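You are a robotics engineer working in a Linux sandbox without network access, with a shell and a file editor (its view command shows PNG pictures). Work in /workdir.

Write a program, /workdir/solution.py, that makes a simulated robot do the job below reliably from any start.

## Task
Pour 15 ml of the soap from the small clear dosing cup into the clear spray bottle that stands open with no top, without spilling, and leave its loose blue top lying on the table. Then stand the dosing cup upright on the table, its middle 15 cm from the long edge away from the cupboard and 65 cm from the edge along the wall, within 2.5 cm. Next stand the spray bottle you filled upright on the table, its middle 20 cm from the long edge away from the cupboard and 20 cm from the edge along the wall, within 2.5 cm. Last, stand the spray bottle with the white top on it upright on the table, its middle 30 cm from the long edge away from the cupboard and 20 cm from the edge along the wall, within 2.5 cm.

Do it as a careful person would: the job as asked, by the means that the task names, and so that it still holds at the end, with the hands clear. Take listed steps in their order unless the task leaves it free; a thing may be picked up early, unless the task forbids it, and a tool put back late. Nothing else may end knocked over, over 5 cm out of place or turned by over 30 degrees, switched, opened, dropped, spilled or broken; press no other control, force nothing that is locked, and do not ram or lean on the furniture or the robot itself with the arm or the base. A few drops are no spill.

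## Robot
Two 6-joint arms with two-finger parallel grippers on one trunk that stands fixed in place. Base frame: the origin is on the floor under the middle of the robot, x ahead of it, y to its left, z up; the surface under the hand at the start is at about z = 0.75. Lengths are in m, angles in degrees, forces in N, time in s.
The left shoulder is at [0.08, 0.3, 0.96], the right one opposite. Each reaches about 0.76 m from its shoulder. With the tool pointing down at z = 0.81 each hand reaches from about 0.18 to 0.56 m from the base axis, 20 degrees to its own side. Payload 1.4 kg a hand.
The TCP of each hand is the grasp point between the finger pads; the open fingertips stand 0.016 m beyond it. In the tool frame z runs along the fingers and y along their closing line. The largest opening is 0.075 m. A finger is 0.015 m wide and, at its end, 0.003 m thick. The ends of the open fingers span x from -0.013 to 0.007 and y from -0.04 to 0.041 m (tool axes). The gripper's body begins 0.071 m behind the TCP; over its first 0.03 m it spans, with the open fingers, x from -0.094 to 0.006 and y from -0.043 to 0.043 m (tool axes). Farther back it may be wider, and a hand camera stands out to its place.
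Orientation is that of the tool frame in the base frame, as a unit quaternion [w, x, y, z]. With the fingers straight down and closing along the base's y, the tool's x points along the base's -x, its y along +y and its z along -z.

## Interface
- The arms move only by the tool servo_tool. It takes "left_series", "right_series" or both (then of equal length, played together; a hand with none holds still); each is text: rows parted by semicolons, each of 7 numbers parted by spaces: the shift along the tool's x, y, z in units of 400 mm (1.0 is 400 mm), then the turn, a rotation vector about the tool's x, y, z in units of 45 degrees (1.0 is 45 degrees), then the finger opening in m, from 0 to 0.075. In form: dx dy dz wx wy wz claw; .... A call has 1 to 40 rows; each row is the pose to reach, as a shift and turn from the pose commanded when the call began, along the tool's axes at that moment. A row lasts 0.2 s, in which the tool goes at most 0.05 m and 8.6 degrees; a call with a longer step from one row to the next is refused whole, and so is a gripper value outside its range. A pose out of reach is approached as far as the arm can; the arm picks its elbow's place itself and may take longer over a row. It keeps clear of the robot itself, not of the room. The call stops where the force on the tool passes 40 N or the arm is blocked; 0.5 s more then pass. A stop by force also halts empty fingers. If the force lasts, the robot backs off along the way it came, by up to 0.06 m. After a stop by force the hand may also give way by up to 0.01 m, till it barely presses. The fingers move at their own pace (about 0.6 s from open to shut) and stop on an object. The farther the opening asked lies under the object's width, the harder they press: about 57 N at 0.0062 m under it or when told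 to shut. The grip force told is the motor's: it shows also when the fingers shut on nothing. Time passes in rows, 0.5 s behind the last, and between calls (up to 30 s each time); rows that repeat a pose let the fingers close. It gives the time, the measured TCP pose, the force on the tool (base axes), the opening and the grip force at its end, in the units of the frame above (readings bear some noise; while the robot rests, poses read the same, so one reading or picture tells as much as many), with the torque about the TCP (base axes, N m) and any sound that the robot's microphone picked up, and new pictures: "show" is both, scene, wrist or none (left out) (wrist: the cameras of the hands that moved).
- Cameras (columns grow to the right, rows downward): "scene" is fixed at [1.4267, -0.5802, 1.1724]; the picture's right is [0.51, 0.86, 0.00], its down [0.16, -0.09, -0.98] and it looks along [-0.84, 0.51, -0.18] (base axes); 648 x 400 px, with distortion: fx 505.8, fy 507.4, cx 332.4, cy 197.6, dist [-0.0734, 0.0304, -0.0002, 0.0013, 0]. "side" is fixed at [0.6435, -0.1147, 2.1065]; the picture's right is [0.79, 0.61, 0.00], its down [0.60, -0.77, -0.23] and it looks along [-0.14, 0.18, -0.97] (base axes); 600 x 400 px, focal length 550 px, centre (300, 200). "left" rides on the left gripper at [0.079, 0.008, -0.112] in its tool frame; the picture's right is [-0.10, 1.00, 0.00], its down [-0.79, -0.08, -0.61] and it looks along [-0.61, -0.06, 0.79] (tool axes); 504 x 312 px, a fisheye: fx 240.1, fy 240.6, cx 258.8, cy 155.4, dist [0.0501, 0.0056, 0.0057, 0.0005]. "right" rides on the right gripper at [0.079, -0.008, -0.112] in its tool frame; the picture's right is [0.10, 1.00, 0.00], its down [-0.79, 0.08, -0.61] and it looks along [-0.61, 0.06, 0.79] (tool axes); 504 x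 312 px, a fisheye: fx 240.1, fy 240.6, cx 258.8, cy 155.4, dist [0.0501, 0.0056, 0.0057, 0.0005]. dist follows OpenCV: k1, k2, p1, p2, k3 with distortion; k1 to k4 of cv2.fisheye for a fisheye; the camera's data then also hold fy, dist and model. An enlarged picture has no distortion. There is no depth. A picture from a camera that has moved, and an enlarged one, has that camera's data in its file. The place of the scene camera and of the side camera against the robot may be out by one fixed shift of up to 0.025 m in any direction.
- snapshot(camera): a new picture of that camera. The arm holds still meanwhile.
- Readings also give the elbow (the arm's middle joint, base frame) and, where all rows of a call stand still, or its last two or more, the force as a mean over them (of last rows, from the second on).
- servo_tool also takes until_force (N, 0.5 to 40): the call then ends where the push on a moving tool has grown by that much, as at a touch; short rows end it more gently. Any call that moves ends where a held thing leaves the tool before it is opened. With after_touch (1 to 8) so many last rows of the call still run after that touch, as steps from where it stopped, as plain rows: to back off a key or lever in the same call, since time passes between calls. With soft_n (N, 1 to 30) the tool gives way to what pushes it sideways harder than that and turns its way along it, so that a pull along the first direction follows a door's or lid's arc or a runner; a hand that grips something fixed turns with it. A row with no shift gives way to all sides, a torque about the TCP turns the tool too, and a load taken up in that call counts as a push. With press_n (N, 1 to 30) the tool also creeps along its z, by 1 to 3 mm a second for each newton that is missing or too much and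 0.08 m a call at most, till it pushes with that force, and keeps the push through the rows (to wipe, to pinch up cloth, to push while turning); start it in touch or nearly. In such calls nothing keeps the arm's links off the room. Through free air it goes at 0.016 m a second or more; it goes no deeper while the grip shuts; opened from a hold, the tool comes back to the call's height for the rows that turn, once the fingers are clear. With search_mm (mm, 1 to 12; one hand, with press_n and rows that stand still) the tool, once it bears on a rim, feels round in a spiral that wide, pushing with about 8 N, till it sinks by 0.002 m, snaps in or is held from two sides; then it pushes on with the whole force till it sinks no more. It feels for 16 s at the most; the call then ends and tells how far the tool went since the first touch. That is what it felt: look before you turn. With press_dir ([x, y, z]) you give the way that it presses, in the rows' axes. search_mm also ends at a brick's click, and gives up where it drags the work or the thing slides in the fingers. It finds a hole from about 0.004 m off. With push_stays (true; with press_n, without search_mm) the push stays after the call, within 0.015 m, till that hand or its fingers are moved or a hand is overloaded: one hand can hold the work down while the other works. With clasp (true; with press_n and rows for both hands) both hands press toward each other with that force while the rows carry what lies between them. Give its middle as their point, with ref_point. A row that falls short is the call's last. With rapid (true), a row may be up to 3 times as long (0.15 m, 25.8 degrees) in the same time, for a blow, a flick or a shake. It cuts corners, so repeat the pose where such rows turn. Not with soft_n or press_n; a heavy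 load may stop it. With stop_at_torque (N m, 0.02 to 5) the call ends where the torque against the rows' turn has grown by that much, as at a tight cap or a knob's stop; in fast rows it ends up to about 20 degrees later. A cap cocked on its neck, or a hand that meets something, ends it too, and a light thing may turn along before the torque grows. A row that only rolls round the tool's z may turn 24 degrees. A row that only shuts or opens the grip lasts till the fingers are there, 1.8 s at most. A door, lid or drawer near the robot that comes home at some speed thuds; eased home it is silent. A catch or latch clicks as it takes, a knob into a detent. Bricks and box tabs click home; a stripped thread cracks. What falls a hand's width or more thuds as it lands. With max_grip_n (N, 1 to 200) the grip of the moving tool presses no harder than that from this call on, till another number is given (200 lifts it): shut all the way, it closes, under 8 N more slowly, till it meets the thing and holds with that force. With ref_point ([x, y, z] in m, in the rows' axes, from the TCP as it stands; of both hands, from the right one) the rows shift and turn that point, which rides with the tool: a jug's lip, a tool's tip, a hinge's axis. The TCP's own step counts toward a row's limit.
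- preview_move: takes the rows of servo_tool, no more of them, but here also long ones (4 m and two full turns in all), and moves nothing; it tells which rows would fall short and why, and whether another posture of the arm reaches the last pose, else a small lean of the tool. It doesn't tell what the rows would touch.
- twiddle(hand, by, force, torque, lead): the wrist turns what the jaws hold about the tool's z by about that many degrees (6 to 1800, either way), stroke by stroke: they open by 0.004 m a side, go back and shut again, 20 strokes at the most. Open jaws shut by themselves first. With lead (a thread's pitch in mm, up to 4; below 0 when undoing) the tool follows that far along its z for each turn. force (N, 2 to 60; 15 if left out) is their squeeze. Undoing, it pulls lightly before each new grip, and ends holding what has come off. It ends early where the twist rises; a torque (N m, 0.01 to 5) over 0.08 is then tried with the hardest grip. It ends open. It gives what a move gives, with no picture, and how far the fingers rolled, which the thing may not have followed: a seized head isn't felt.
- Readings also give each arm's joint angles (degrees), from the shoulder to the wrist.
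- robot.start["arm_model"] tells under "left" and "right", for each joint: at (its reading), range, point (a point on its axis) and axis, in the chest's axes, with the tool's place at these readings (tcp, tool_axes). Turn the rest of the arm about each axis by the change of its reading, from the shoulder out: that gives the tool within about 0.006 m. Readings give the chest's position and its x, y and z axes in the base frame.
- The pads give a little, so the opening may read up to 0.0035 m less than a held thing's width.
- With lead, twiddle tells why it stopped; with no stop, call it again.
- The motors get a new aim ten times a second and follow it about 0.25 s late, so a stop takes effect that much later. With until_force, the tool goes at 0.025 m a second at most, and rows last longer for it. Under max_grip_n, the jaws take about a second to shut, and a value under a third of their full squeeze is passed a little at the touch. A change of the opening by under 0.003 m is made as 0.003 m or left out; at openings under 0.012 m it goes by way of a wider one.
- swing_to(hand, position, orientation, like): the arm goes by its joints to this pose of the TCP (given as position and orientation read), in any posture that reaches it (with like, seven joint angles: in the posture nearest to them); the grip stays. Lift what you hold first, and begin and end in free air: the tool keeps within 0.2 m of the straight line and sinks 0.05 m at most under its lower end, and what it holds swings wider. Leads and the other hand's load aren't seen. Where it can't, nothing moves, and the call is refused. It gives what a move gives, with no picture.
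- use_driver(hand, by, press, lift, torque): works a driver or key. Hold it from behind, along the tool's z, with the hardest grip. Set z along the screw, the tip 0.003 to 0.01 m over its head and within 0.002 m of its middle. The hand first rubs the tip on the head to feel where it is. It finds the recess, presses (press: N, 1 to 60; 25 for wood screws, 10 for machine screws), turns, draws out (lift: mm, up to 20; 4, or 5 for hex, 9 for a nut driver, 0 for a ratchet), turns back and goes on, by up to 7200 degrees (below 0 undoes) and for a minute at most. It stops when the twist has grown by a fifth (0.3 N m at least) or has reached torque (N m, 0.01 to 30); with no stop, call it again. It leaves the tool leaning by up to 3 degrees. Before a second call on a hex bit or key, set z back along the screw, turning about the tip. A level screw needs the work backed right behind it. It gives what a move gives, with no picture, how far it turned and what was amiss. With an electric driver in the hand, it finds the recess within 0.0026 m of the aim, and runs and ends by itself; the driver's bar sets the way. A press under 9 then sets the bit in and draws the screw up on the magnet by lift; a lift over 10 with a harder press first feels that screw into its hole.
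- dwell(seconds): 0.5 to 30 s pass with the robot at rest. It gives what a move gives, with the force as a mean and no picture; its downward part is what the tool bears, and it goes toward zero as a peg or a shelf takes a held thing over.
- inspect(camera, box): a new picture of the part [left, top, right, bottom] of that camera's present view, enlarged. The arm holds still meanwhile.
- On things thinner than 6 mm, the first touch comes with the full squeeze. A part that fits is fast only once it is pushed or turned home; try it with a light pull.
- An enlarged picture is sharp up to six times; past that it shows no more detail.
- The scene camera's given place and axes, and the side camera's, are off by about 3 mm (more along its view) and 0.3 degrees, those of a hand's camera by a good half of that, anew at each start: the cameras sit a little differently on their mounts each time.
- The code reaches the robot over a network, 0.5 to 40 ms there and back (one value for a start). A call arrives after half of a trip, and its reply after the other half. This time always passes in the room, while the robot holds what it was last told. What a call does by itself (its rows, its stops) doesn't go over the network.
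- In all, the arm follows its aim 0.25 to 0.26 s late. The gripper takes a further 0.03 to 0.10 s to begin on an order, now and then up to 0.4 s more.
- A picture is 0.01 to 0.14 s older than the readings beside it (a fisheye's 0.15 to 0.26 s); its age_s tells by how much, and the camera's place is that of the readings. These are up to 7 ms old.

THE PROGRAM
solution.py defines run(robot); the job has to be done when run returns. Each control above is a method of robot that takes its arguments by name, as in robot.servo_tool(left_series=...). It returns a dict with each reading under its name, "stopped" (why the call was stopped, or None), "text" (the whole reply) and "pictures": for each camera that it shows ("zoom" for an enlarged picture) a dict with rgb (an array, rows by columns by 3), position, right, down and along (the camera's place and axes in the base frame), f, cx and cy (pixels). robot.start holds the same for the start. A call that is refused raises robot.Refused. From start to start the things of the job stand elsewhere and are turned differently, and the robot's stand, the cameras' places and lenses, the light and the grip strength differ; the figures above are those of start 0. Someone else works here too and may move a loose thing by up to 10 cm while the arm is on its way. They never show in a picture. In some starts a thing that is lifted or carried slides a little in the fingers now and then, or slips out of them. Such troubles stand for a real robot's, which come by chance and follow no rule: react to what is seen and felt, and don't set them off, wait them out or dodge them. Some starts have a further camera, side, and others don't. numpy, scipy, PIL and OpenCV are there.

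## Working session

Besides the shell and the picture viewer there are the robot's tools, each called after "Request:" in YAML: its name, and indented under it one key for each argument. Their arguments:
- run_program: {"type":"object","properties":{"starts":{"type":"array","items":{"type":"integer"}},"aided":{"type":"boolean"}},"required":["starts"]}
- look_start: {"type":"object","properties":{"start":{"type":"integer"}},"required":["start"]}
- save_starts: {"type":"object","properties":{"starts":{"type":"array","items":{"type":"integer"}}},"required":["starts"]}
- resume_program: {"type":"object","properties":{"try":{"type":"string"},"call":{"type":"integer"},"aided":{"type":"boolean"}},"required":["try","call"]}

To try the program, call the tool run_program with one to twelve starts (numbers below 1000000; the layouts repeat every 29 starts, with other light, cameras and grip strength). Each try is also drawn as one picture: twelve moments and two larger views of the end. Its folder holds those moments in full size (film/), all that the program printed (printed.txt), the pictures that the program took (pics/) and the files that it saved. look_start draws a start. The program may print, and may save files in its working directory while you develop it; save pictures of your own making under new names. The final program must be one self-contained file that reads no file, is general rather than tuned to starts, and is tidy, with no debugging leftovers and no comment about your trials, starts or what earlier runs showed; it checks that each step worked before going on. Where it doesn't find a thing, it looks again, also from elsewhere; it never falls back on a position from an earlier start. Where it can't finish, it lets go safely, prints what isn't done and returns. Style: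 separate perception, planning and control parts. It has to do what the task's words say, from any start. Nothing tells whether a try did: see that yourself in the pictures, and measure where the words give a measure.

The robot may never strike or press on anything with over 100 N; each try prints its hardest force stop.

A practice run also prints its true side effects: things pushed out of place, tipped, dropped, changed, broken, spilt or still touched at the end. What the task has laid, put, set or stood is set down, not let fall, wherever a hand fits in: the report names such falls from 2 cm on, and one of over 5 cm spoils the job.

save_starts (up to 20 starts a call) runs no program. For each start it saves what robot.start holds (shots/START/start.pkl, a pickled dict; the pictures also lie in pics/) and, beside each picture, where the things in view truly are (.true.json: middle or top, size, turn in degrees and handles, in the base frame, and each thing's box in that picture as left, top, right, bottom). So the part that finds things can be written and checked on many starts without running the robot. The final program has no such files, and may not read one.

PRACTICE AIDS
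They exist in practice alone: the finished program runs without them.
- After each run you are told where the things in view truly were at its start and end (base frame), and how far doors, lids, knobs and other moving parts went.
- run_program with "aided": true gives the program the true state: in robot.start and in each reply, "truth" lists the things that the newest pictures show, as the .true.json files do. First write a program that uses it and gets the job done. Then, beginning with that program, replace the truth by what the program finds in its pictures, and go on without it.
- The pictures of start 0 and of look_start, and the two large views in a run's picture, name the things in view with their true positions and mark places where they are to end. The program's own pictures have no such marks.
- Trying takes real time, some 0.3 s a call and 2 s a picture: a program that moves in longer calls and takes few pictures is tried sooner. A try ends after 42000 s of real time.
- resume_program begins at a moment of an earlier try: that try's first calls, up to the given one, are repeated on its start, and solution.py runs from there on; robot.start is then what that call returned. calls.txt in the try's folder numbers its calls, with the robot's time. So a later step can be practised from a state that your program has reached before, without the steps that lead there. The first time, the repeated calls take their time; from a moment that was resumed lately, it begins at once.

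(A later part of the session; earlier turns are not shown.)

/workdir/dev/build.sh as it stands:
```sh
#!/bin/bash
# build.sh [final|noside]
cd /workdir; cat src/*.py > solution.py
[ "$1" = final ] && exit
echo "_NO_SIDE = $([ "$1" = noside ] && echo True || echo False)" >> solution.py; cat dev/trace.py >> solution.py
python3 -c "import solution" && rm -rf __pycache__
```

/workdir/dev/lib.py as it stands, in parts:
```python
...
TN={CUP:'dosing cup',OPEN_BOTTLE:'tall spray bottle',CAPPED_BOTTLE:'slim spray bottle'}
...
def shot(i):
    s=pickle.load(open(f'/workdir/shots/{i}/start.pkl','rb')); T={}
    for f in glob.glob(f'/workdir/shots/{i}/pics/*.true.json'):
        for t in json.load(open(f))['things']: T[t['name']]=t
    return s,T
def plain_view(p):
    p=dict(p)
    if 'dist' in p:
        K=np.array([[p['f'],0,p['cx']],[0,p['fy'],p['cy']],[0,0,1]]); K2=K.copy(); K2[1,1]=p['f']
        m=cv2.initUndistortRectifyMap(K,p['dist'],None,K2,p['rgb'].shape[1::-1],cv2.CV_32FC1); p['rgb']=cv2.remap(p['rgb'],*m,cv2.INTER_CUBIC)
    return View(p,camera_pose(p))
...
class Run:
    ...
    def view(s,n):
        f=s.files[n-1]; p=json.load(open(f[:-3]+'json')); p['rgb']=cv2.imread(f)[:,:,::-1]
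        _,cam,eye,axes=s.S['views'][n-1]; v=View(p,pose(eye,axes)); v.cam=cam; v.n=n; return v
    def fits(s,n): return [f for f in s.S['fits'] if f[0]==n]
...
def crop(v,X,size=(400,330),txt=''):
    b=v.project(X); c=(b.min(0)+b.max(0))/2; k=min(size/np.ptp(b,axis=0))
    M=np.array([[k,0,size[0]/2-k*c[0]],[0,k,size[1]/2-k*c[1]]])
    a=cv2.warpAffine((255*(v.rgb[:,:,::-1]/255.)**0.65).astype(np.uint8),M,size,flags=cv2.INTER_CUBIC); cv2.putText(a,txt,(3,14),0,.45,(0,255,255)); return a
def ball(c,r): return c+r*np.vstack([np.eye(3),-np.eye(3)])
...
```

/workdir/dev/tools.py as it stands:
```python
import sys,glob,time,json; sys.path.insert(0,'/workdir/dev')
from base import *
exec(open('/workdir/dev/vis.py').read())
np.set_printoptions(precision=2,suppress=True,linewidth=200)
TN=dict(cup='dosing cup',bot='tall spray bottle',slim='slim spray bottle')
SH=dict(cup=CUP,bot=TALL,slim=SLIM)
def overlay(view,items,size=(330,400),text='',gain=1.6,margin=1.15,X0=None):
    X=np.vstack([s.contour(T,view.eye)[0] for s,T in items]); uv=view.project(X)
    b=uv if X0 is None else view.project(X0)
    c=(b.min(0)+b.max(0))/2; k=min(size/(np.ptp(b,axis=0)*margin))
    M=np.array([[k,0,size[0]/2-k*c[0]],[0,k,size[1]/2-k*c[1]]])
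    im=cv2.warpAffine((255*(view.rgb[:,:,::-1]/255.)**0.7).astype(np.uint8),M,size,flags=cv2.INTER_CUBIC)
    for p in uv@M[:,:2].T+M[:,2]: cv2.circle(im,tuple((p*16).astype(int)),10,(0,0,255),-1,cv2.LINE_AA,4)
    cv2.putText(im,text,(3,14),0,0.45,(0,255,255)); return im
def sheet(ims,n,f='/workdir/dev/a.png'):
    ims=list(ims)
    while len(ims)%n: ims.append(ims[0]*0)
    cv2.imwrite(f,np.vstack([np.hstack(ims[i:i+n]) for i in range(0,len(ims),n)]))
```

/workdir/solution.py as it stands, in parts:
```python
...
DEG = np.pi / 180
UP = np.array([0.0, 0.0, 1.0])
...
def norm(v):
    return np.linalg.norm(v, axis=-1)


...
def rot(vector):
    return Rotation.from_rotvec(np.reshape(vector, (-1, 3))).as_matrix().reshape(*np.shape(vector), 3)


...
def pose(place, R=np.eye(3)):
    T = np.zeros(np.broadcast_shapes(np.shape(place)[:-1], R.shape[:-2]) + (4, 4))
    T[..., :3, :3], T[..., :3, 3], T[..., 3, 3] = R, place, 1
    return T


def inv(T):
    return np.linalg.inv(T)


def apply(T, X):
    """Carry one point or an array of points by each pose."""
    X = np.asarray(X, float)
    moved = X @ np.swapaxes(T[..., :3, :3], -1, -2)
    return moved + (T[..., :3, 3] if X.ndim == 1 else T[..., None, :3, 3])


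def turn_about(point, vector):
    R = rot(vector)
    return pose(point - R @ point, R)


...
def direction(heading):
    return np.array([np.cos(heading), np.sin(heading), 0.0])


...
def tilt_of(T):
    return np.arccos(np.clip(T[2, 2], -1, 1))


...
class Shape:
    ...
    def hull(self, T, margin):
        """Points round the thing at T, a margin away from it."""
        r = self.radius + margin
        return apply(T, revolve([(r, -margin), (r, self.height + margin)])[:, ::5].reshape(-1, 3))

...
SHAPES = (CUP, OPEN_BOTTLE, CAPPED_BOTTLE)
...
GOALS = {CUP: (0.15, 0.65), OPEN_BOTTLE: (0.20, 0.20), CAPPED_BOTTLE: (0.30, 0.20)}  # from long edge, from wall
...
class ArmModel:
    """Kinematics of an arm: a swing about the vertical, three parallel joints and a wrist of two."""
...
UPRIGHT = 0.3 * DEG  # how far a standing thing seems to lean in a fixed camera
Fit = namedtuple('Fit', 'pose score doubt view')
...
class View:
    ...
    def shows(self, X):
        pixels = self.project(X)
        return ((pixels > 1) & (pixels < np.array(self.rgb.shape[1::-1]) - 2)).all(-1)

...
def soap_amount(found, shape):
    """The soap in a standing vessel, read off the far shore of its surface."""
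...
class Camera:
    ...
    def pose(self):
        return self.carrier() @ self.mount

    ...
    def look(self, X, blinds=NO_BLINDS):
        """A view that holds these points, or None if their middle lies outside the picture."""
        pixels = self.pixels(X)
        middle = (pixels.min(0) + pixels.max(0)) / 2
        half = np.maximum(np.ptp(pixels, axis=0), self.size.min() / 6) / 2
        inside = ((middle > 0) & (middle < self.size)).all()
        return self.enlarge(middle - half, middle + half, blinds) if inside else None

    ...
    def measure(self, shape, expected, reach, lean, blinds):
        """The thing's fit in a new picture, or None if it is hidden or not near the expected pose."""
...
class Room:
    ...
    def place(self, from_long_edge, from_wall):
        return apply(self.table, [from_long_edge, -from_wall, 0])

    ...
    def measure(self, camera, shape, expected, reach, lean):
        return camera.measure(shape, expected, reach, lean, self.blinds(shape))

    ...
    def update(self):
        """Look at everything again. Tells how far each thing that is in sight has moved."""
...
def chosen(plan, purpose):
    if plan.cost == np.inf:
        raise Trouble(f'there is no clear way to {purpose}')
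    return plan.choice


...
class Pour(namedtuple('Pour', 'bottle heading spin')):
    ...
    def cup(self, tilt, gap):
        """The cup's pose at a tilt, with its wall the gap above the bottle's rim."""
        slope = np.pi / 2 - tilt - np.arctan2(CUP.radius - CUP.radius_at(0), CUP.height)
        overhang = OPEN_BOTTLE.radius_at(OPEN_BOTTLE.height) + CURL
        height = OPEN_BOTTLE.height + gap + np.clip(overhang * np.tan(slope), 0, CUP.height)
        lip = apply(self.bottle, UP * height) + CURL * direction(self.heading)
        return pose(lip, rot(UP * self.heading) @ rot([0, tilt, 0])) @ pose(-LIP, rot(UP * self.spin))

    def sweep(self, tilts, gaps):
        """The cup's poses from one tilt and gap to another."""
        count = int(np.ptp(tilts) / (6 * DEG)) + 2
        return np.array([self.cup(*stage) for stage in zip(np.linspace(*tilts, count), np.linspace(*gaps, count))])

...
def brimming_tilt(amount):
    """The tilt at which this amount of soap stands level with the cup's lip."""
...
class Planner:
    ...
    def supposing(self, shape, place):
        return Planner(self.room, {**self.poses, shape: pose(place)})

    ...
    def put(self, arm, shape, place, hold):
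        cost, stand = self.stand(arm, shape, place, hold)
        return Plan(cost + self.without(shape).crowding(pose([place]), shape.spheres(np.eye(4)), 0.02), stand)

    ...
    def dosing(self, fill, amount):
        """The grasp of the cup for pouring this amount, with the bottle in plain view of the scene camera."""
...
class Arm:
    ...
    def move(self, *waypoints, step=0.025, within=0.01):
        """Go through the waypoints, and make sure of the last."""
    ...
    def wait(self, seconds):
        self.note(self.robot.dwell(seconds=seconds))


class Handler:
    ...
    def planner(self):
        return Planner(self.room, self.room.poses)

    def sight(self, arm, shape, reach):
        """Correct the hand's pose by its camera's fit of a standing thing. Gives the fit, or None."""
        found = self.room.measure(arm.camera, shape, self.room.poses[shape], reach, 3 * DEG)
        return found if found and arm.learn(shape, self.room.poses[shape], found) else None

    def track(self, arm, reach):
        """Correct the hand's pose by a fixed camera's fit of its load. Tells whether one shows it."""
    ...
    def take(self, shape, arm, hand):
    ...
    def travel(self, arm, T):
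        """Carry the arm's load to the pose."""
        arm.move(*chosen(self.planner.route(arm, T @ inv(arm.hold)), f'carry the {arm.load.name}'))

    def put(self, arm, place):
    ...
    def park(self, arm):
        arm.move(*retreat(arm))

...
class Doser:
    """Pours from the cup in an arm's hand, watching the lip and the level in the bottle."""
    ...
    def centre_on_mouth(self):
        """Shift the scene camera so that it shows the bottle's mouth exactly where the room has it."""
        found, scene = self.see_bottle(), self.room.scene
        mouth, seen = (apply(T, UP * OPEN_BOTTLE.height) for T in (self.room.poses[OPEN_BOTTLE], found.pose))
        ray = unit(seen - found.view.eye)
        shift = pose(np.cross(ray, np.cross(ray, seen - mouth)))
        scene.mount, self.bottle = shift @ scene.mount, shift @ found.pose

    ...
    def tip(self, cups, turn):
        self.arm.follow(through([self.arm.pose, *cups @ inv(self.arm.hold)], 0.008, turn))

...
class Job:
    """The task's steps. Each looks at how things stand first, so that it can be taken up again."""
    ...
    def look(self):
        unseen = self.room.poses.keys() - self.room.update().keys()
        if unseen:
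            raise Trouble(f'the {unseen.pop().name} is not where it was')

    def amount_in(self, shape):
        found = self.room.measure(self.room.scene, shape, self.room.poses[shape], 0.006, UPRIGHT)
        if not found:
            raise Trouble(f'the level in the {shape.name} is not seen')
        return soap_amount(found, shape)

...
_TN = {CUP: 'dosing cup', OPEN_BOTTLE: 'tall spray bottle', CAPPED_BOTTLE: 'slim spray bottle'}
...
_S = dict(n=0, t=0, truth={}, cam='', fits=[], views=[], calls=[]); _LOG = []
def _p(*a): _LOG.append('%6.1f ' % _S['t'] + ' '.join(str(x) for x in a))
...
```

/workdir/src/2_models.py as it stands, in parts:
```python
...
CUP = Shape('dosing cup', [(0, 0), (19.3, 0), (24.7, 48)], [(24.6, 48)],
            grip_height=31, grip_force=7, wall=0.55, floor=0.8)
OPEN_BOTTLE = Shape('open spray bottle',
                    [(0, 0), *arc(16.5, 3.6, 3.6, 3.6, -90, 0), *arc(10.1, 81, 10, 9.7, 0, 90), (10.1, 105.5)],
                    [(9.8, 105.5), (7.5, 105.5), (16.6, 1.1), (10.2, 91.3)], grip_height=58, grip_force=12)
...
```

View /workdir/dev/a.png

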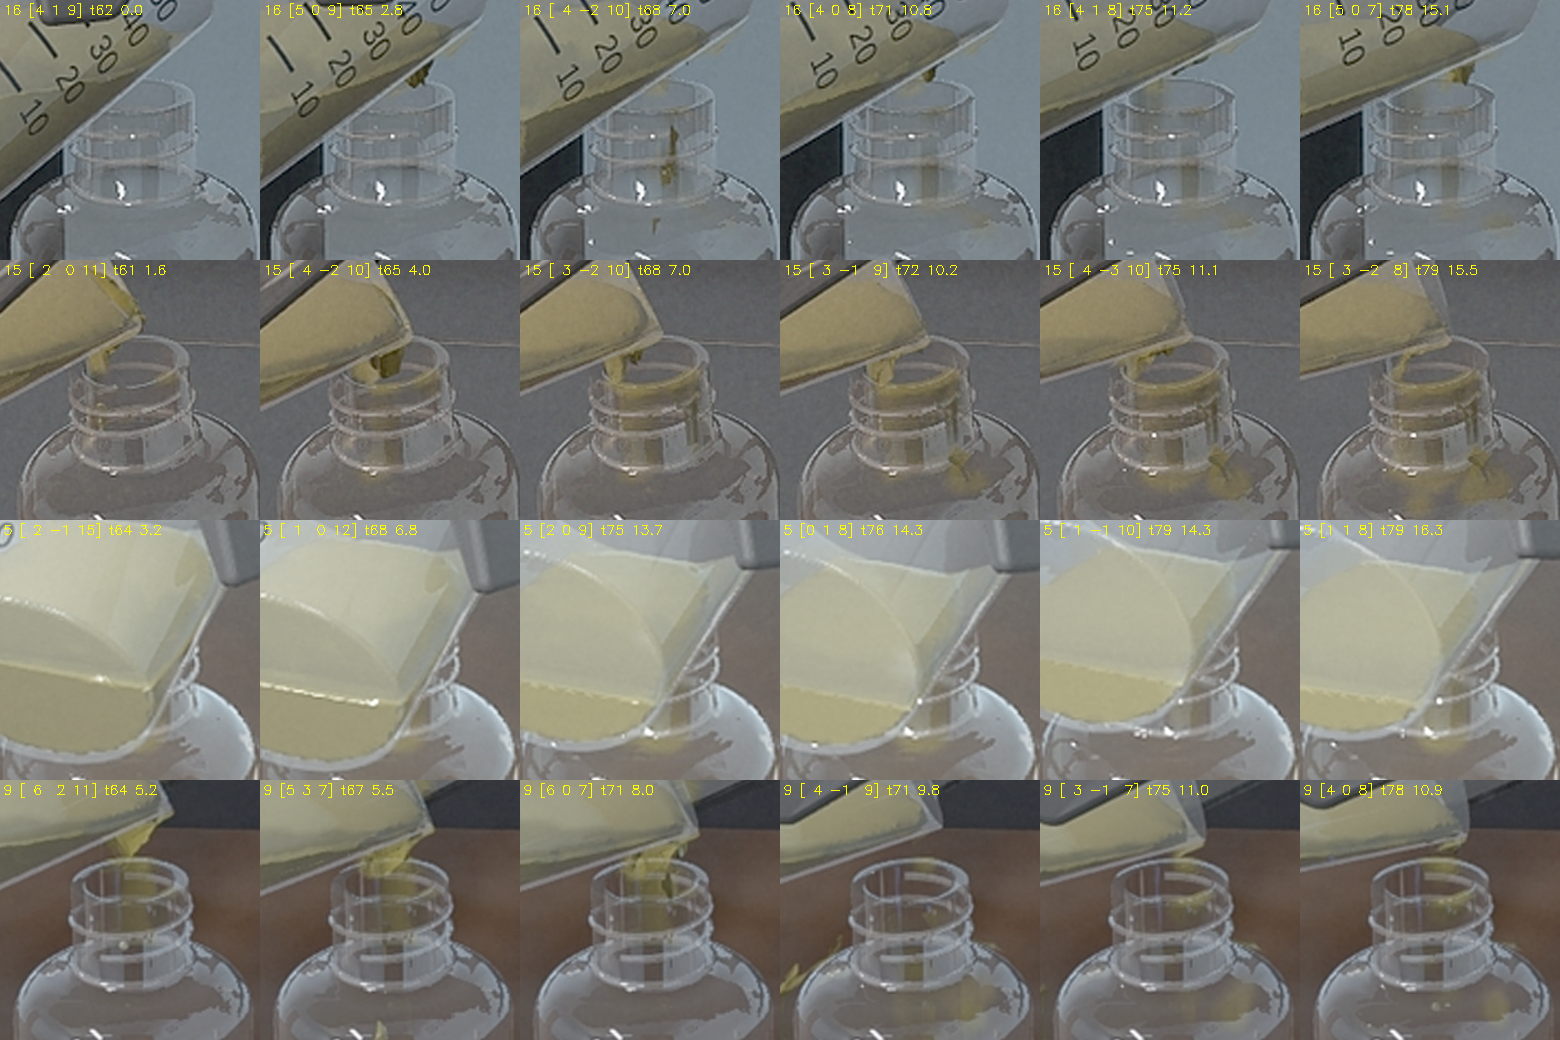

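Request:
save_starts:
  starts: [44,73,102,131,160,189,218,247]

```text
shots/44: start.pkl, pics/000_scene.true.json, pics/000_right.true.json, pics/000_left.true.json, pics/000_side.true.json
shots/73: start.pkl, pics/000_scene.true.json, pics/000_right.true.json, pics/000_left.true.json, pics/000_side.true.json
shots/102: start.pkl, pics/000_scene.true.json, pics/000_right.true.json, pics/000_left.true.json, pics/000_side.true.json
shots/131: start.pkl, pics/000_scene.true.json, pics/000_right.true.json, pics/000_left.true.json, pics/000_side.true.json
shots/160: start.pkl, pics/000_scene.true.json, pics/000_right.true.json, pics/000_left.true.json, pics/000_side.true.json
shots/189: start.pkl, pics/000_scene.true.json, pics/000_right.true.json, pics/000_left.true.json, pics/000_side.true.json
shots/218: start.pkl, pics/000_scene.true.json, pics/000_right.true.json, pics/000_left.true.json, pics/000_side.true.json
shots/247: start.pkl, pics/000_scene.true.json, pics/000_right.true.json, pics/000_left.true.json, pics/000_side.true.json
```

```bash
cd /workdir/dev; cat > t.py <<'E'
from lib import *
for i in (0,29,9,38,15,44,73,102,131,160,189,218,247):
    s,T=shot(i); print(i,s['pictures']['scene']['position'],list(s['pictures']),T[TN[OPEN_BOTTLE]]['centre'])
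print(T[TN[CUP]],T[TN[OPEN_BOTTLE]])
E
sleep 5; python3 t.py
```

```text
0 [ 1.43 -0.58  1.17] ['scene', 'right', 'left', 'side'] [0.491, 0.129, 0.803]
29 [ 1.   -0.51  1.27] ['scene', 'right', 'left', 'side'] [0.491, 0.129, 0.803]
9 [1.22 0.07 1.16] ['scene', 'right', 'left', 'side'] [0.579, -0.065, 0.803]
38 [ 1.44 -0.53  1.21] ['scene', 'right', 'left', 'side'] [0.579, -0.065, 0.803]
15 [1.1  0.11 1.27] ['scene', 'right', 'left', 'side'] [0.386, -0.097, 0.803]
44 [ 1.29 -0.61  1.29] ['scene', 'right', 'left', 'side'] [0.386, -0.097, 0.803]
73 [ 0.91 -0.51  1.25] ['scene', 'right', 'left', 'side'] [0.386, -0.097, 0.803]
102 [ 0.95 -0.5   1.19] ['scene', 'right', 'left', 'side'] [0.386, -0.097, 0.803]
131 [ 1.09 -0.28  1.17] ['scene', 'right', 'left', 'side'] [0.386, -0.097, 0.803]
160 [ 1.08 -0.1   1.31] ['scene', 'right', 'left', 'side'] [0.386, -0.097, 0.803]
189 [1.13 0.07 1.17] ['scene', 'right', 'left', 'side'] [0.386, -0.097, 0.803]
218 [ 0.9  -0.5   1.31] ['scene', 'right', 'left', 'side'] [0.386, -0.097, 0.803]
247 [1.14 0.06 1.12] ['scene', 'right', 'left', 'side'] [0.386, -0.097, 0.803]
{'name': 'dosing cup', 'centre': [0.498, -0.065, 0.774], 'size': [0.049, 0.049, 0.048], 'yaw': -98.0, 'tilt': 0, 'foot_top_z': [0.75, 0.798], 'box': [22, 155, 60, 196]} {'name': 'tall spray bottle', 'centre': [0.386, -0.097, 0.803], 'size': [0.04, 0.04, 0.106], 'yaw': -148.0, 'tilt': 0, 'foot_top_z': [0.75, 0.855], 'box': [-37, 96, 17, 151]}
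```

```bash
cd /workdir/dev && cat > t.py <<'E'
from lib import *
import os
for i in sorted(int(x) for x in os.listdir('/workdir/shots')):
    s,T=shot(i); v=plain_view(s['pictures']['scene']); tab=np.array(T['table top']['top'])+[-0.47,0.625,0]
    ok=[v.shows(sh.hull(pose([*T[TN[sh]]['centre'][:2],.75]),.005)).all() for sh in SHAPES]+[v.shows(sh.hull(pose(tab+[GOALS[sh][0],-GOALS[sh][1],0]),.005)).all() for sh in SHAPES]
    if not all(ok) or 'side' not in s['pictures']: print(i,ok,list(s['pictures']))
print(ArmModel(s,'right').low/DEG,ArmModel(s,'right').high/DEG)
E
python3 t.py
cat > e6.py <<'E'

def _run(robot):
    eye = np.array(robot.start['pictures']['scene']['position'])
    modes = {(1.1,.11,1.27): (4, 15, 1), (1.08,-.1,1.31): (4, 6, 3), (1.13,.07,1.17): (7, 6, 1), (1.14,.06,1.12): (4, 6, 1), (1.09,-.28,1.17): (1, 15, 1),
             (1.29,-.61,1.29): 'dump', (.91,-.51,1.25): 'dump', (.95,-.5,1.19): 'part'}
    mode = modes[min(modes, key=lambda k: norm(eye - k))]; print('mode', mode)
    job = Job(robot); H, room = job.handler, job.room
    T = _S['truth']; room.poses = {sh: pose([*T[_TN[sh]]['centre'][:2], .75]) for sh in SHAPES}
    room.table = pose(np.array(T['table top']['top']) + [-0.47, 0.625, 0])
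    H.park(H.arms[0])
    for cam in room.cameras:
        f = room.measure(cam, CUP, room.poses[CUP], 0.035, UPRIGHT)
        d = room.poses[CUP][:3, 3] - f.pose[:3, 3]; cam.mount = pose(d) @ cam.mount
    fill = job.amount_in(CUP)
    arm, hand = H.planner.dosing(fill, 15).choice
    H.take(CUP, arm, hand)
    first, last = brimming_tilt(fill), brimming_tilt(fill - 15)
    if mode in ('dump', 'part'):
        end = 108 * DEG if mode == 'dump' else 76 * DEG
        pour = chosen(H.planner.supposing(OPEN_BOTTLE, np.array([.5, -.1, .75])).pour(arm, arm.hold, first, 70 * DEG), 'pour')
        H.travel(arm, pour.cup(0, 0.03)); D = Doser(H, arm)
        D.tip(pour.sweep((0, end), (.03, .03)), 2 * DEG); arm.wait(8); print('tilt', _S['truth']['dosing cup'])
        room.scene.look(CUP.hull(arm.load_pose, .02))
        D.tip(pour.sweep((end, 0), (.03, .03)), 4 * DEG)
    else:
        global CURL
        CURL, gap, step = mode[0] / 1e3, mode[1] / 1e3, mode[2] * DEG
        D = Doser(H, arm); pour = chosen(H.planner.pour(arm, arm.hold, first, last), 'pour'); back = pose(-0.02 * direction(pour.heading))
        H.travel(arm, back @ pour.cup(0, 0.03)); D.centre_on_mouth()
        D.tip(back @ pour.sweep((0, first - 10 * DEG), (0.03, 0.03)), 3 * DEG)
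        H.track(arm, .04); H.sight(arm, OPEN_BOTTLE, .04)
        def correct(k):
            c, b = (_S['truth'][_TN[s]] for s in (CUP, OPEN_BOTTLE)); C = arm.load_pose
            d = np.subtract(c['centre'], b['centre']) - apply(C, CUP.middle) + apply(pour.bottle, OPEN_BOTTLE.middle)
            M = lambda k: pose(k * d) @ turn_about(apply(C, CUP.middle), k * direction(pour.heading + np.pi / 2) * (c['tilt'] * DEG - tilt_of(C)))
            _p('TRUE', _S['n'], (rot(-UP * pour.heading) @ (apply(M(1) @ C, pour.lip) - apply(pour.bottle, UP * OPEN_BOTTLE.height)) * 1e3).round(1).tolist(), c['tilt'])
            arm.hold = inv(arm.pose) @ M(k) @ C
        def shot(): return room.scene.look(OPEN_BOTTLE.hull(pose(UP * .012) @ D.bottle, .016))
        tilt = first + 2 * DEG
        correct(1); arm.move(pour.cup(tilt, gap + .004) @ inv(arm.hold), step=0.008, within=.002); shot(); correct(1)
        arm.move(pour.cup(tilt, gap) @ inv(arm.hold), step=0.008, within=.002)
        while tilt < 76 * DEG:
            tilt = min(tilt + step, 76.01 * DEG)
            D.tip(pour.cup(tilt, gap)[None], 1.6 * DEG); v = shot(); correct(.3); soap_amount(Fit(D.bottle, 1, 0, v), OPEN_BOTTLE)
        for w in (1, 2, 4):
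            arm.wait(w); v = shot(); correct(0); soap_amount(Fit(D.bottle, 1, 0, v), OPEN_BOTTLE)
        D.tip(pour.sweep((tilt, tilt - 15 * DEG), (gap, gap + .003)), 2 * DEG); shot(); correct(0); arm.wait(2); shot(); correct(0)
        D.tip(pour.sweep((tilt - 15 * DEG, 0), (.03, .03)), 4 * DEG); shot(); correct(0)
    H.put(arm, room.place(*GOALS[CUP]))
    room.update()
    print('fill', fill, 'left', job.amount_in(CUP), 'bottle', job.amount_in(OPEN_BOTTLE))
    room.cameras[1].look(OPEN_BOTTLE.hull(room.poses[OPEN_BOTTLE], .02))
E
cd ..; dev/build.sh; cat dev/e6.py >> solution.py; python3 -c "import solution"
```

```text
10 [np.True_, np.True_, np.True_, np.True_, np.True_, np.False_] ['scene', 'right', 'left', 'side']
14 [np.False_, np.True_, np.True_, np.True_, np.True_, np.True_] ['scene', 'right', 'left', 'side']
15 [np.True_, np.True_, np.True_, np.True_, np.True_, np.False_] ['scene', 'right', 'left', 'side']
21 [np.True_, np.False_, np.True_, np.True_, np.True_, np.False_] ['scene', 'right', 'left', 'side']
22 [np.False_, np.True_, np.True_, np.True_, np.True_, np.True_] ['scene', 'right', 'left', 'side']
24 [np.True_, np.True_, np.True_, np.False_, np.True_, np.True_] ['scene', 'right', 'left', 'side']
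73 [np.True_, np.True_, np.True_, np.False_, np.True_, np.True_] ['scene', 'right', 'left', 'side']
102 [np.True_, np.True_, np.True_, np.False_, np.True_, np.True_] ['scene', 'right', 'left', 'side']
189 [np.True_, np.True_, np.True_, np.True_, np.True_, np.False_] ['scene', 'right', 'left', 'side']
218 [np.True_, np.True_, np.True_, np.False_, np.True_, np.True_] ['scene', 'right', 'left', 'side']
247 [np.True_, np.True_, np.False_, np.True_, np.True_, np.False_] ['scene', 'right', 'left', 'side']
[-148.  -88.    2.  -88.    2. -118.] [173. 118. 175.  88. 178. 118.]
```

Request:
run_program:
  starts: [15,160,189,247,131,44,73,102]
  aided: true

```text
start 15: the program ran to its end; ended at 93 s after 113 calls; force stops 0; side effects: none; picture: runs/015_start15/film.png
truly, at the start (base frame, m): dosing cup middle [0.498, -0.065, 0.774], turned -98.0 degrees; tall spray bottle middle [0.386, -0.097, 0.803], turned -148.0 degrees; table top top [0.75, -0.175, 0.75], turned 0.0 degrees; slim spray bottle middle [0.55, 0.12, 0.795], turned 0.0 degrees; white spray button middle [0.55, 0.12, 0.859], slid to -0.0 (shut 0.0, open 0.005); spray hood middle [0.55, 0.12, 0.856], turned 0.0 degrees; spray top middle [0.55, 0.12, 0.803], turned 0.0 degrees; jar lid middle [0.64, -0.35, 0.779], turned 0.0 degrees; travel jar middle [0.64, -0.35, 0.766], turned 0.0 degrees; bottle cap middle [0.65, -0.48, 0.831], turned -85.0 degrees; medium travel bottle middle [0.65, -0.48, 0.793], turned -85.0 degrees; spray top middle [0.7, 0.132, 0.762], turned 0.0 degrees; bottle cap middle [0.74, -0.485, 0.831], turned -95.0 degrees; sponge middle [0.77, -0.35, 0.766]; blue spray button middle [0.7, 0.069, 0.762], slid to -0.0 (shut 0.0, open 0.005); medium travel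 bottle middle [0.74, -0.485, 0.793], turned -95.0 degrees
truly, at the end (base frame, m): dosing cup middle [0.437, -0.196, 0.774], turned -147.0 degrees; tall spray bottle middle [0.386, -0.097, 0.803], turned -148.0 degrees; table top top [0.75, -0.175, 0.75], turned 0.0 degrees; slim spray bottle middle [0.55, 0.12, 0.795], turned 0.0 degrees; white spray button middle [0.55, 0.12, 0.859], slid to -0.0 (shut 0.0, open 0.005); spray hood middle [0.55, 0.12, 0.856], turned 0.0 degrees; spray top middle [0.55, 0.12, 0.803], turned 0.0 degrees; jar lid middle [0.64, -0.35, 0.779], turned 0.0 degrees; travel jar middle [0.64, -0.35, 0.766], turned 0.0 degrees; spray top middle [0.7, 0.132, 0.762], turned 0.0 degrees; bottle cap middle [0.65, -0.48, 0.831], turned -85.0 degrees; blue spray button middle [0.7, 0.069, 0.762], slid to -0.0 (shut 0.0, open 0.005); medium travel bottle middle [0.65, -0.48, 0.793], turned -85.0 degrees
truly, parts that move: white spray button slides from 0 (shut) to 5 (open) mm: -0 at the start, -0 to -0 on the way, -0 at the end; blue spray button slides from 0 (shut) to 5 (open) mm: -0 at the start, -0 to -0 on the way, -0 at the end
mode (4, 15, 1)
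fill 22.992283463582275 left 8.378821746183412 bottle 15.342352691515538
pictures 62 real 810 cpu 8 []

start 160: the program ran to its end; ended at 82 s after 78 calls; force stops 0; side effects: none; picture: runs/015_start160/film.png
truly, at the start (base frame, m): dosing cup middle [0.498, -0.065, 0.774], turned -98.0 degrees; tall spray bottle middle [0.386, -0.097, 0.803], turned -148.0 degrees; table top top [0.75, -0.175, 0.75], turned 0.0 degrees; slim spray bottle middle [0.55, 0.12, 0.795], turned 0.0 degrees; white spray button middle [0.55, 0.12, 0.859], slid to -0.0 (shut 0.0, open 0.005); spray hood middle [0.55, 0.12, 0.856], turned 0.0 degrees; spray top middle [0.55, 0.12, 0.803], turned 0.0 degrees; jar lid middle [0.64, -0.35, 0.779], turned 0.0 degrees; travel jar middle [0.64, -0.35, 0.766], turned 0.0 degrees; bottle cap middle [0.65, -0.48, 0.831], turned -85.0 degrees; medium travel bottle middle [0.65, -0.48, 0.793], turned -85.0 degrees; spray top middle [0.7, 0.132, 0.762], turned 0.0 degrees; bottle cap middle [0.74, -0.485, 0.831], turned -95.0 degrees; sponge middle [0.77, -0.35, 0.766]; medium travel bottle middle [0.74, -0.485, 0.793], turned -95.0 degrees; blue spray button middle [0.7, 0.069, 0.762], slid to -0.0 (shut 0.0, open 0.005)
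truly, at the end (base frame, m): dosing cup middle [0.431, -0.199, 0.774], turned -149.0 degrees; tall spray bottle middle [0.386, -0.097, 0.803], turned -148.0 degrees; table top top [0.75, -0.175, 0.75], turned 0.0 degrees; slim spray bottle middle [0.55, 0.12, 0.795], turned 0.0 degrees; white spray button middle [0.55, 0.12, 0.859], slid to -0.0 (shut 0.0, open 0.005); spray hood middle [0.55, 0.12, 0.856], turned 0.0 degrees; spray top middle [0.55, 0.12, 0.803], turned 0.0 degrees; jar lid middle [0.64, -0.35, 0.779], turned 0.0 degrees; travel jar middle [0.64, -0.35, 0.766], turned 0.0 degrees; spray top middle [0.7, 0.132, 0.762], turned 0.0 degrees; bottle cap middle [0.65, -0.48, 0.831], turned -85.0 degrees; blue spray button middle [0.7, 0.069, 0.762], slid to -0.0 (shut 0.0, open 0.005); medium travel bottle middle [0.65, -0.48, 0.793], turned -85.0 degrees
truly, parts that move: white spray button slides from 0 (shut) to 5 (open) mm: -0 at the start, -0 to -0 on the way, -0 at the end; blue spray button slides from 0 (shut) to 5 (open) mm: -0 at the start, -0 to -0 on the way, -0 at the end
mode (4, 6, 3)
fill 22.58041718240375 left 8.136490506334763 bottle 15.22537641272287
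pictures 46 real 684 cpu 8 []

start 189: the program ran to its end; ended at 89 s after 107 calls; force stops 0; side effects: none; picture: runs/015_start189/film.png
truly, at the start (base frame, m): dosing cup middle [0.498, -0.065, 0.774], turned -98.0 degrees; tall spray bottle middle [0.386, -0.097, 0.803], turned -148.0 degrees; table top top [0.75, -0.175, 0.75], turned 0.0 degrees; slim spray bottle middle [0.55, 0.12, 0.795], turned 0.0 degrees; white spray button middle [0.55, 0.12, 0.859], slid to -0.0 (shut 0.0, open 0.005); spray hood middle [0.55, 0.12, 0.856], turned 0.0 degrees; spray top middle [0.55, 0.12, 0.803], turned 0.0 degrees; jar lid middle [0.64, -0.35, 0.779], turned 0.0 degrees; travel jar middle [0.64, -0.35, 0.766], turned 0.0 degrees; bottle cap middle [0.65, -0.48, 0.831], turned -85.0 degrees; medium travel bottle middle [0.65, -0.48, 0.793], turned -85.0 degrees; spray top middle [0.7, 0.132, 0.762], turned 0.0 degrees; bottle cap middle [0.74, -0.485, 0.831], turned -95.0 degrees; sponge middle [0.77, -0.35, 0.766]; blue spray button middle [0.7, 0.069, 0.762], slid to -0.0 (shut 0.0, open 0.005); medium travel bottle middle [0.74, -0.485, 0.793], turned -95.0 degrees
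truly, at the end (base frame, m): dosing cup middle [0.428, -0.203, 0.774], turned -149.0 degrees; tall spray bottle middle [0.386, -0.097, 0.803], turned -148.0 degrees; table top top [0.75, -0.175, 0.75], turned 0.0 degrees; slim spray bottle middle [0.55, 0.12, 0.795], turned 0.0 degrees; white spray button middle [0.55, 0.12, 0.859], slid to -0.0 (shut 0.0, open 0.005); spray hood middle [0.55, 0.12, 0.856], turned 0.0 degrees; spray top middle [0.55, 0.12, 0.803], turned 0.0 degrees; jar lid middle [0.64, -0.35, 0.779], turned 0.0 degrees; travel jar middle [0.64, -0.35, 0.766], turned 0.0 degrees; spray top middle [0.7, 0.132, 0.762], turned 0.0 degrees; bottle cap middle [0.65, -0.48, 0.831], turned -85.0 degrees; blue spray button middle [0.7, 0.069, 0.762], slid to -0.0 (shut 0.0, open 0.005); medium travel bottle middle [0.65, -0.48, 0.793], turned -85.0 degrees
truly, parts that move: white spray button slides from 0 (shut) to 5 (open) mm: -0 at the start, -0 to -0 on the way, -0 at the end; blue spray button slides from 0 (shut) to 5 (open) mm: -0 at the start, -0 to -0 on the way, -0 at the end
mode (7, 6, 1)
fill 22.71755815510007 left 6.813572398425537 bottle 15.693339791068139
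pictures 60 real 845 cpu 8 []

start 247: the program ran to its end; ended at 92 s after 112 calls; force stops 0; side effects: none; picture: runs/015_start247/film.png
truly, at the start (base frame, m): dosing cup middle [0.498, -0.065, 0.774], turned -98.0 degrees; tall spray bottle middle [0.386, -0.097, 0.803], turned -148.0 degrees; table top top [0.75, -0.175, 0.75], turned 0.0 degrees; slim spray bottle middle [0.55, 0.12, 0.795], turned 0.0 degrees; white spray button middle [0.55, 0.12, 0.859], slid to -0.0 (shut 0.0, open 0.005); spray hood middle [0.55, 0.12, 0.856], turned 0.0 degrees; spray top middle [0.55, 0.12, 0.803], turned 0.0 degrees; jar lid middle [0.64, -0.35, 0.779], turned 0.0 degrees; travel jar middle [0.64, -0.35, 0.766], turned 0.0 degrees; bottle cap middle [0.65, -0.48, 0.831], turned -85.0 degrees; medium travel bottle middle [0.65, -0.48, 0.793], turned -85.0 degrees; spray top middle [0.7, 0.132, 0.762], turned 0.0 degrees; bottle cap middle [0.74, -0.485, 0.831], turned -95.0 degrees; sponge middle [0.77, -0.35, 0.766]; medium travel bottle middle [0.74, -0.485, 0.793], turned -95.0 degrees; blue spray button middle [0.7, 0.069, 0.762], slid to -0.0 (shut 0.0, open 0.005)
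truly, at the end (base frame, m): dosing cup middle [0.429, -0.201, 0.774], turned -148.0 degrees; tall spray bottle middle [0.386, -0.097, 0.803], turned -148.0 degrees; table top top [0.75, -0.175, 0.75], turned 0.0 degrees; slim spray bottle middle [0.55, 0.12, 0.795], turned 0.0 degrees; white spray button middle [0.55, 0.12, 0.859], slid to -0.0 (shut 0.0, open 0.005); spray hood middle [0.55, 0.12, 0.856], turned 0.0 degrees; spray top middle [0.55, 0.12, 0.803], turned 0.0 degrees; jar lid middle [0.64, -0.35, 0.779], turned 0.0 degrees; travel jar middle [0.64, -0.35, 0.766], turned 0.0 degrees; bottle cap middle [0.65, -0.48, 0.831], turned -85.0 degrees; spray top middle [0.7, 0.132, 0.762], turned 0.0 degrees; medium travel bottle middle [0.65, -0.48, 0.793], turned -85.0 degrees; blue spray button middle [0.7, 0.069, 0.762], slid to -0.0 (shut 0.0, open 0.005)
truly, parts that move: white spray button slides from 0 (shut) to 5 (open) mm: -0 at the start, -0 to -0 on the way, -0 at the end; blue spray button slides from 0 (shut) to 5 (open) mm: -0 at the start, -0 to -0 on the way, -0 at the end
mode (4, 6, 1)
fill 22.992283463582275 left 8.257586710094266 bottle 15.57633979341014
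pictures 61 real 737 cpu 8 []

start 131: the program ran to its end; ended at 90 s after 108 calls; force stops 0; side effects: none; picture: runs/015_start131/film.png
truly, at the start (base frame, m): dosing cup middle [0.498, -0.065, 0.774], turned -98.0 degrees; tall spray bottle middle [0.386, -0.097, 0.803], turned -148.0 degrees; table top top [0.75, -0.175, 0.75], turned 0.0 degrees; slim spray bottle middle [0.55, 0.12, 0.795], turned 0.0 degrees; white spray button middle [0.55, 0.12, 0.859], slid to -0.0 (shut 0.0, open 0.005); spray hood middle [0.55, 0.12, 0.856], turned 0.0 degrees; spray top middle [0.55, 0.12, 0.803], turned 0.0 degrees; jar lid middle [0.64, -0.35, 0.779], turned 0.0 degrees; travel jar middle [0.64, -0.35, 0.766], turned 0.0 degrees; bottle cap middle [0.65, -0.48, 0.831], turned -85.0 degrees; medium travel bottle middle [0.65, -0.48, 0.793], turned -85.0 degrees; spray top middle [0.7, 0.132, 0.762], turned 0.0 degrees; bottle cap middle [0.74, -0.485, 0.831], turned -95.0 degrees; sponge middle [0.77, -0.35, 0.766]; medium travel bottle middle [0.74, -0.485, 0.793], turned -95.0 degrees; blue spray button middle [0.7, 0.069, 0.762], slid to -0.0 (shut 0.0, open 0.005)
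truly, at the end (base frame, m): dosing cup middle [0.431, -0.2, 0.774], turned -140.0 degrees; tall spray bottle middle [0.386, -0.097, 0.803], turned -148.0 degrees; table top top [0.75, -0.175, 0.75], turned 0.0 degrees; slim spray bottle middle [0.55, 0.12, 0.795], turned 0.0 degrees; white spray button middle [0.55, 0.12, 0.859], slid to -0.0 (shut 0.0, open 0.005); spray hood middle [0.55, 0.12, 0.856], turned 0.0 degrees; spray top middle [0.55, 0.12, 0.803], turned 0.0 degrees; jar lid middle [0.64, -0.35, 0.779], turned 0.0 degrees; travel jar middle [0.64, -0.35, 0.766], turned 0.0 degrees; spray top middle [0.7, 0.132, 0.762], turned 0.0 degrees; bottle cap middle [0.65, -0.48, 0.831], turned -85.0 degrees; blue spray button middle [0.7, 0.069, 0.762], slid to -0.0 (shut 0.0, open 0.005); medium travel bottle middle [0.65, -0.48, 0.793], turned -85.0 degrees
truly, parts that move: white spray button slides from 0 (shut) to 5 (open) mm: -0 at the start, -0 to -0 on the way, -0 at the end; blue spray button slides from 0 (shut) to 5 (open) mm: -0 at the start, -0 to -0 on the way, -0 at the end
mode (1, 15, 1)
fill 23.129867958810905 left 6.099019138853595 bottle 15.810333520491419
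pictures 61 real 878 cpu 9 []

start 44: the program ran to its end; ended at 72 s after 47 calls; force stops 0; side effects: spilled 19 ml or g; something was spilt; picture: runs/015_start44/film.png
truly, at the start (base frame, m): dosing cup middle [0.498, -0.065, 0.774], turned -98.0 degrees; tall spray bottle middle [0.386, -0.097, 0.803], turned -148.0 degrees; table top top [0.75, -0.175, 0.75], turned 0.0 degrees; slim spray bottle middle [0.55, 0.12, 0.795], turned 0.0 degrees; white spray button middle [0.55, 0.12, 0.859], slid to -0.0 (shut 0.0, open 0.005); spray hood middle [0.55, 0.12, 0.856], turned 0.0 degrees; spray top middle [0.55, 0.12, 0.803], turned 0.0 degrees; jar lid middle [0.64, -0.35, 0.779], turned 0.0 degrees; travel jar middle [0.64, -0.35, 0.766], turned 0.0 degrees; bottle cap middle [0.65, -0.48, 0.831], turned -85.0 degrees; medium travel bottle middle [0.65, -0.48, 0.793], turned -85.0 degrees; spray top middle [0.7, 0.132, 0.762], turned 0.0 degrees; bottle cap middle [0.74, -0.485, 0.831], turned -95.0 degrees; sponge middle [0.77, -0.35, 0.766]; blue spray button middle [0.7, 0.069, 0.762], slid to -0.0 (shut 0.0, open 0.005); medium travel bottle middle [0.74, -0.485, 0.793], turned -95.0 degrees
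truly, at the end (base frame, m): dosing cup middle [0.433, -0.198, 0.774], turned -146.0 degrees; tall spray bottle middle [0.386, -0.097, 0.803], turned -148.0 degrees; table top top [0.75, -0.175, 0.75], turned 0.0 degrees; slim spray bottle middle [0.55, 0.12, 0.795], turned 0.0 degrees; white spray button middle [0.55, 0.12, 0.859], slid to -0.0 (shut 0.0, open 0.005); spray hood middle [0.55, 0.12, 0.856], turned 0.0 degrees; spray top middle [0.55, 0.12, 0.803], turned 0.0 degrees; jar lid middle [0.64, -0.35, 0.779], turned 0.0 degrees; travel jar middle [0.64, -0.35, 0.766], turned 0.0 degrees; spray top middle [0.7, 0.132, 0.762], turned 0.0 degrees; bottle cap middle [0.65, -0.48, 0.831], turned -85.0 degrees; blue spray button middle [0.7, 0.069, 0.762], slid to -0.0 (shut 0.0, open 0.005); medium travel bottle middle [0.65, -0.48, 0.793], turned -85.0 degrees
truly, parts that move: white spray button slides from 0 (shut) to 5 (open) mm: -0 at the start, -0 to -0 on the way, -0 at the end; blue spray button slides from 0 (shut) to 5 (open) mm: -0 at the start, -0 to -0 on the way, -0 at the end
mode dump
tilt {'name': 'dosing cup', 'centre': [0.509, -0.102, 0.92], 'size': [0.049, 0.049, 0.048], 'yaw': -163.0, 'tilt': 108, 'foot_top_z': [0.879, 0.96]}
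fill 22.992283463582275 left 0.0 bottle 0.0
pictures 28 real 637 cpu 6 []

start 73: the program ran to its end; ended at 74 s after 47 calls; force stops 0; side effects: spilled 19 ml or g; something was spilt; picture: runs/015_start73/film.png
truly, at the start (base frame, m): dosing cup middle [0.498, -0.065, 0.774], turned -98.0 degrees; tall spray bottle middle [0.386, -0.097, 0.803], turned -148.0 degrees; table top top [0.75, -0.175, 0.75], turned 0.0 degrees; slim spray bottle middle [0.55, 0.12, 0.795], turned 0.0 degrees; white spray button middle [0.55, 0.12, 0.859], slid to -0.0 (shut 0.0, open 0.005); spray hood middle [0.55, 0.12, 0.856], turned 0.0 degrees; spray top middle [0.55, 0.12, 0.803], turned 0.0 degrees; jar lid middle [0.64, -0.35, 0.779], turned 0.0 degrees; travel jar middle [0.64, -0.35, 0.766], turned 0.0 degrees; bottle cap middle [0.65, -0.48, 0.831], turned -85.0 degrees; medium travel bottle middle [0.65, -0.48, 0.793], turned -85.0 degrees; spray top middle [0.7, 0.132, 0.762], turned 0.0 degrees; bottle cap middle [0.74, -0.485, 0.831], turned -95.0 degrees; sponge middle [0.77, -0.35, 0.766]; blue spray button middle [0.7, 0.069, 0.762], slid to -0.0 (shut 0.0, open 0.005); medium travel bottle middle [0.74, -0.485, 0.793], turned -95.0 degrees
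truly, at the end (base frame, m): dosing cup middle [0.429, -0.199, 0.774], turned -146.0 degrees; tall spray bottle middle [0.386, -0.097, 0.803], turned -148.0 degrees; table top top [0.75, -0.175, 0.75], turned 0.0 degrees; slim spray bottle middle [0.55, 0.12, 0.795], turned 0.0 degrees; white spray button middle [0.55, 0.12, 0.859], slid to -0.0 (shut 0.0, open 0.005); spray hood middle [0.55, 0.12, 0.856], turned 0.0 degrees; spray top middle [0.55, 0.12, 0.803], turned 0.0 degrees; jar lid middle [0.64, -0.35, 0.779], turned 0.0 degrees; travel jar middle [0.64, -0.35, 0.766], turned 0.0 degrees; spray top middle [0.7, 0.132, 0.762], turned 0.0 degrees; bottle cap middle [0.65, -0.48, 0.831], turned -85.0 degrees; blue spray button middle [0.7, 0.069, 0.762], slid to -0.0 (shut 0.0, open 0.005); medium travel bottle middle [0.65, -0.48, 0.793], turned -85.0 degrees
truly, parts that move: white spray button slides from 0 (shut) to 5 (open) mm: -0 at the start, -0 to -0 on the way, -0 at the end; blue spray button slides from 0 (shut) to 5 (open) mm: -0 at the start, -0 to -0 on the way, -0 at the end
mode dump
tilt {'name': 'dosing cup', 'centre': [0.508, -0.101, 0.918], 'size': [0.049, 0.049, 0.048], 'yaw': -163.0, 'tilt': 108, 'foot_top_z': [0.878, 0.959]}
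fill 22.854846888919106 left 0.0 bottle 0.0
pictures 27 real 642 cpu 6 []

start 102: the program ran to its end; ended at 69 s after 48 calls; force stops 0; side effects: spilled 13 ml or g; something was spilt; picture: runs/015_start102/film.png
truly, at the start (base frame, m): dosing cup middle [0.498, -0.065, 0.774], turned -98.0 degrees; tall spray bottle middle [0.386, -0.097, 0.803], turned -148.0 degrees; table top top [0.75, -0.175, 0.75], turned 0.0 degrees; slim spray bottle middle [0.55, 0.12, 0.795], turned 0.0 degrees; white spray button middle [0.55, 0.12, 0.859], slid to -0.0 (shut 0.0, open 0.005); spray hood middle [0.55, 0.12, 0.856], turned 0.0 degrees; spray top middle [0.55, 0.12, 0.803], turned 0.0 degrees; jar lid middle [0.64, -0.35, 0.779], turned 0.0 degrees; travel jar middle [0.64, -0.35, 0.766], turned 0.0 degrees; bottle cap middle [0.65, -0.48, 0.831], turned -85.0 degrees; medium travel bottle middle [0.65, -0.48, 0.793], turned -85.0 degrees; spray top middle [0.7, 0.132, 0.762], turned 0.0 degrees; bottle cap middle [0.74, -0.485, 0.831], turned -95.0 degrees; sponge middle [0.77, -0.35, 0.766]; blue spray button middle [0.7, 0.069, 0.762], slid to -0.0 (shut 0.0, open 0.005); medium travel bottle middle [0.74, -0.485, 0.793], turned -95.0 degrees
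truly, at the end (base frame, m): dosing cup middle [0.433, -0.198, 0.774], turned -146.0 degrees; tall spray bottle middle [0.386, -0.097, 0.803], turned -148.0 degrees; table top top [0.75, -0.175, 0.75], turned 0.0 degrees; slim spray bottle middle [0.55, 0.12, 0.795], turned 0.0 degrees; white spray button middle [0.55, 0.12, 0.859], slid to -0.0 (shut 0.0, open 0.005); spray hood middle [0.55, 0.12, 0.856], turned 0.0 degrees; spray top middle [0.55, 0.12, 0.803], turned 0.0 degrees; jar lid middle [0.64, -0.35, 0.779], turned 0.0 degrees; travel jar middle [0.64, -0.35, 0.766], turned 0.0 degrees; spray top middle [0.7, 0.132, 0.762], turned 0.0 degrees; bottle cap middle [0.65, -0.48, 0.831], turned -85.0 degrees; blue spray button middle [0.7, 0.069, 0.762], slid to -0.0 (shut 0.0, open 0.005); medium travel bottle middle [0.65, -0.48, 0.793], turned -85.0 degrees
truly, parts that move: white spray button slides from 0 (shut) to 5 (open) mm: -0 at the start, -0 to -0 on the way, -0 at the end; blue spray button slides from 0 (shut) to 5 (open) mm: -0 at the start, -0 to -0 on the way, -0 at the end
mode part
tilt {'name': 'dosing cup', 'centre': [0.513, -0.121, 0.906], 'size': [0.049, 0.049, 0.048], 'yaw': -135.0, 'tilt': 77, 'foot_top_z': [0.867, 0.946]}
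fill 22.992283463582275 left 8.378821746183412 bottle 0.0
pictures 28 real 596 cpu 6 []
```

```bash
cd /workdir/dev; cat > t.py <<'E'
from lib import *
ims=[]
for s in (44,73,102):
    r=Run('015*start%d'%s); N=len(r.files)
    n=[v[0] for v in r.S['views'] if v[1]=='scene' and not r.fits(v[0])]; print(n)
    v=r.view(n[1]); ims.append(cv2.resize((255*(v.rgb[:,:,::-1]/255.)**0.65).astype(np.uint8),(400,330)))
    f=[f for f in r.S['fits'] if f[2]=='cup' and f[1]=='right'][-1]; ims.append(crop(r.view(f[0]),CUP.hull(f[6],.003),txt='%d wrist'%s))
    f=[f for f in r.S['fits'] if f[2]=='cup' and f[1]=='scene'][-1]; ims.append(crop(r.view(f[0]),CUP.hull(f[6],.003),txt='%d end'%s))
    n=[v[0] for v in r.S['views'] if v[1]=='side' and not r.fits(v[0])]; ims.append(crop(r.view(n[-2]),ball(np.array([.48,-.12,.75]),.1)))
sheet(ims,4)
E
python3 t.py
```

```text
[7, 15, 24]
[7, 15, 23]
[7, 15, 24]
```

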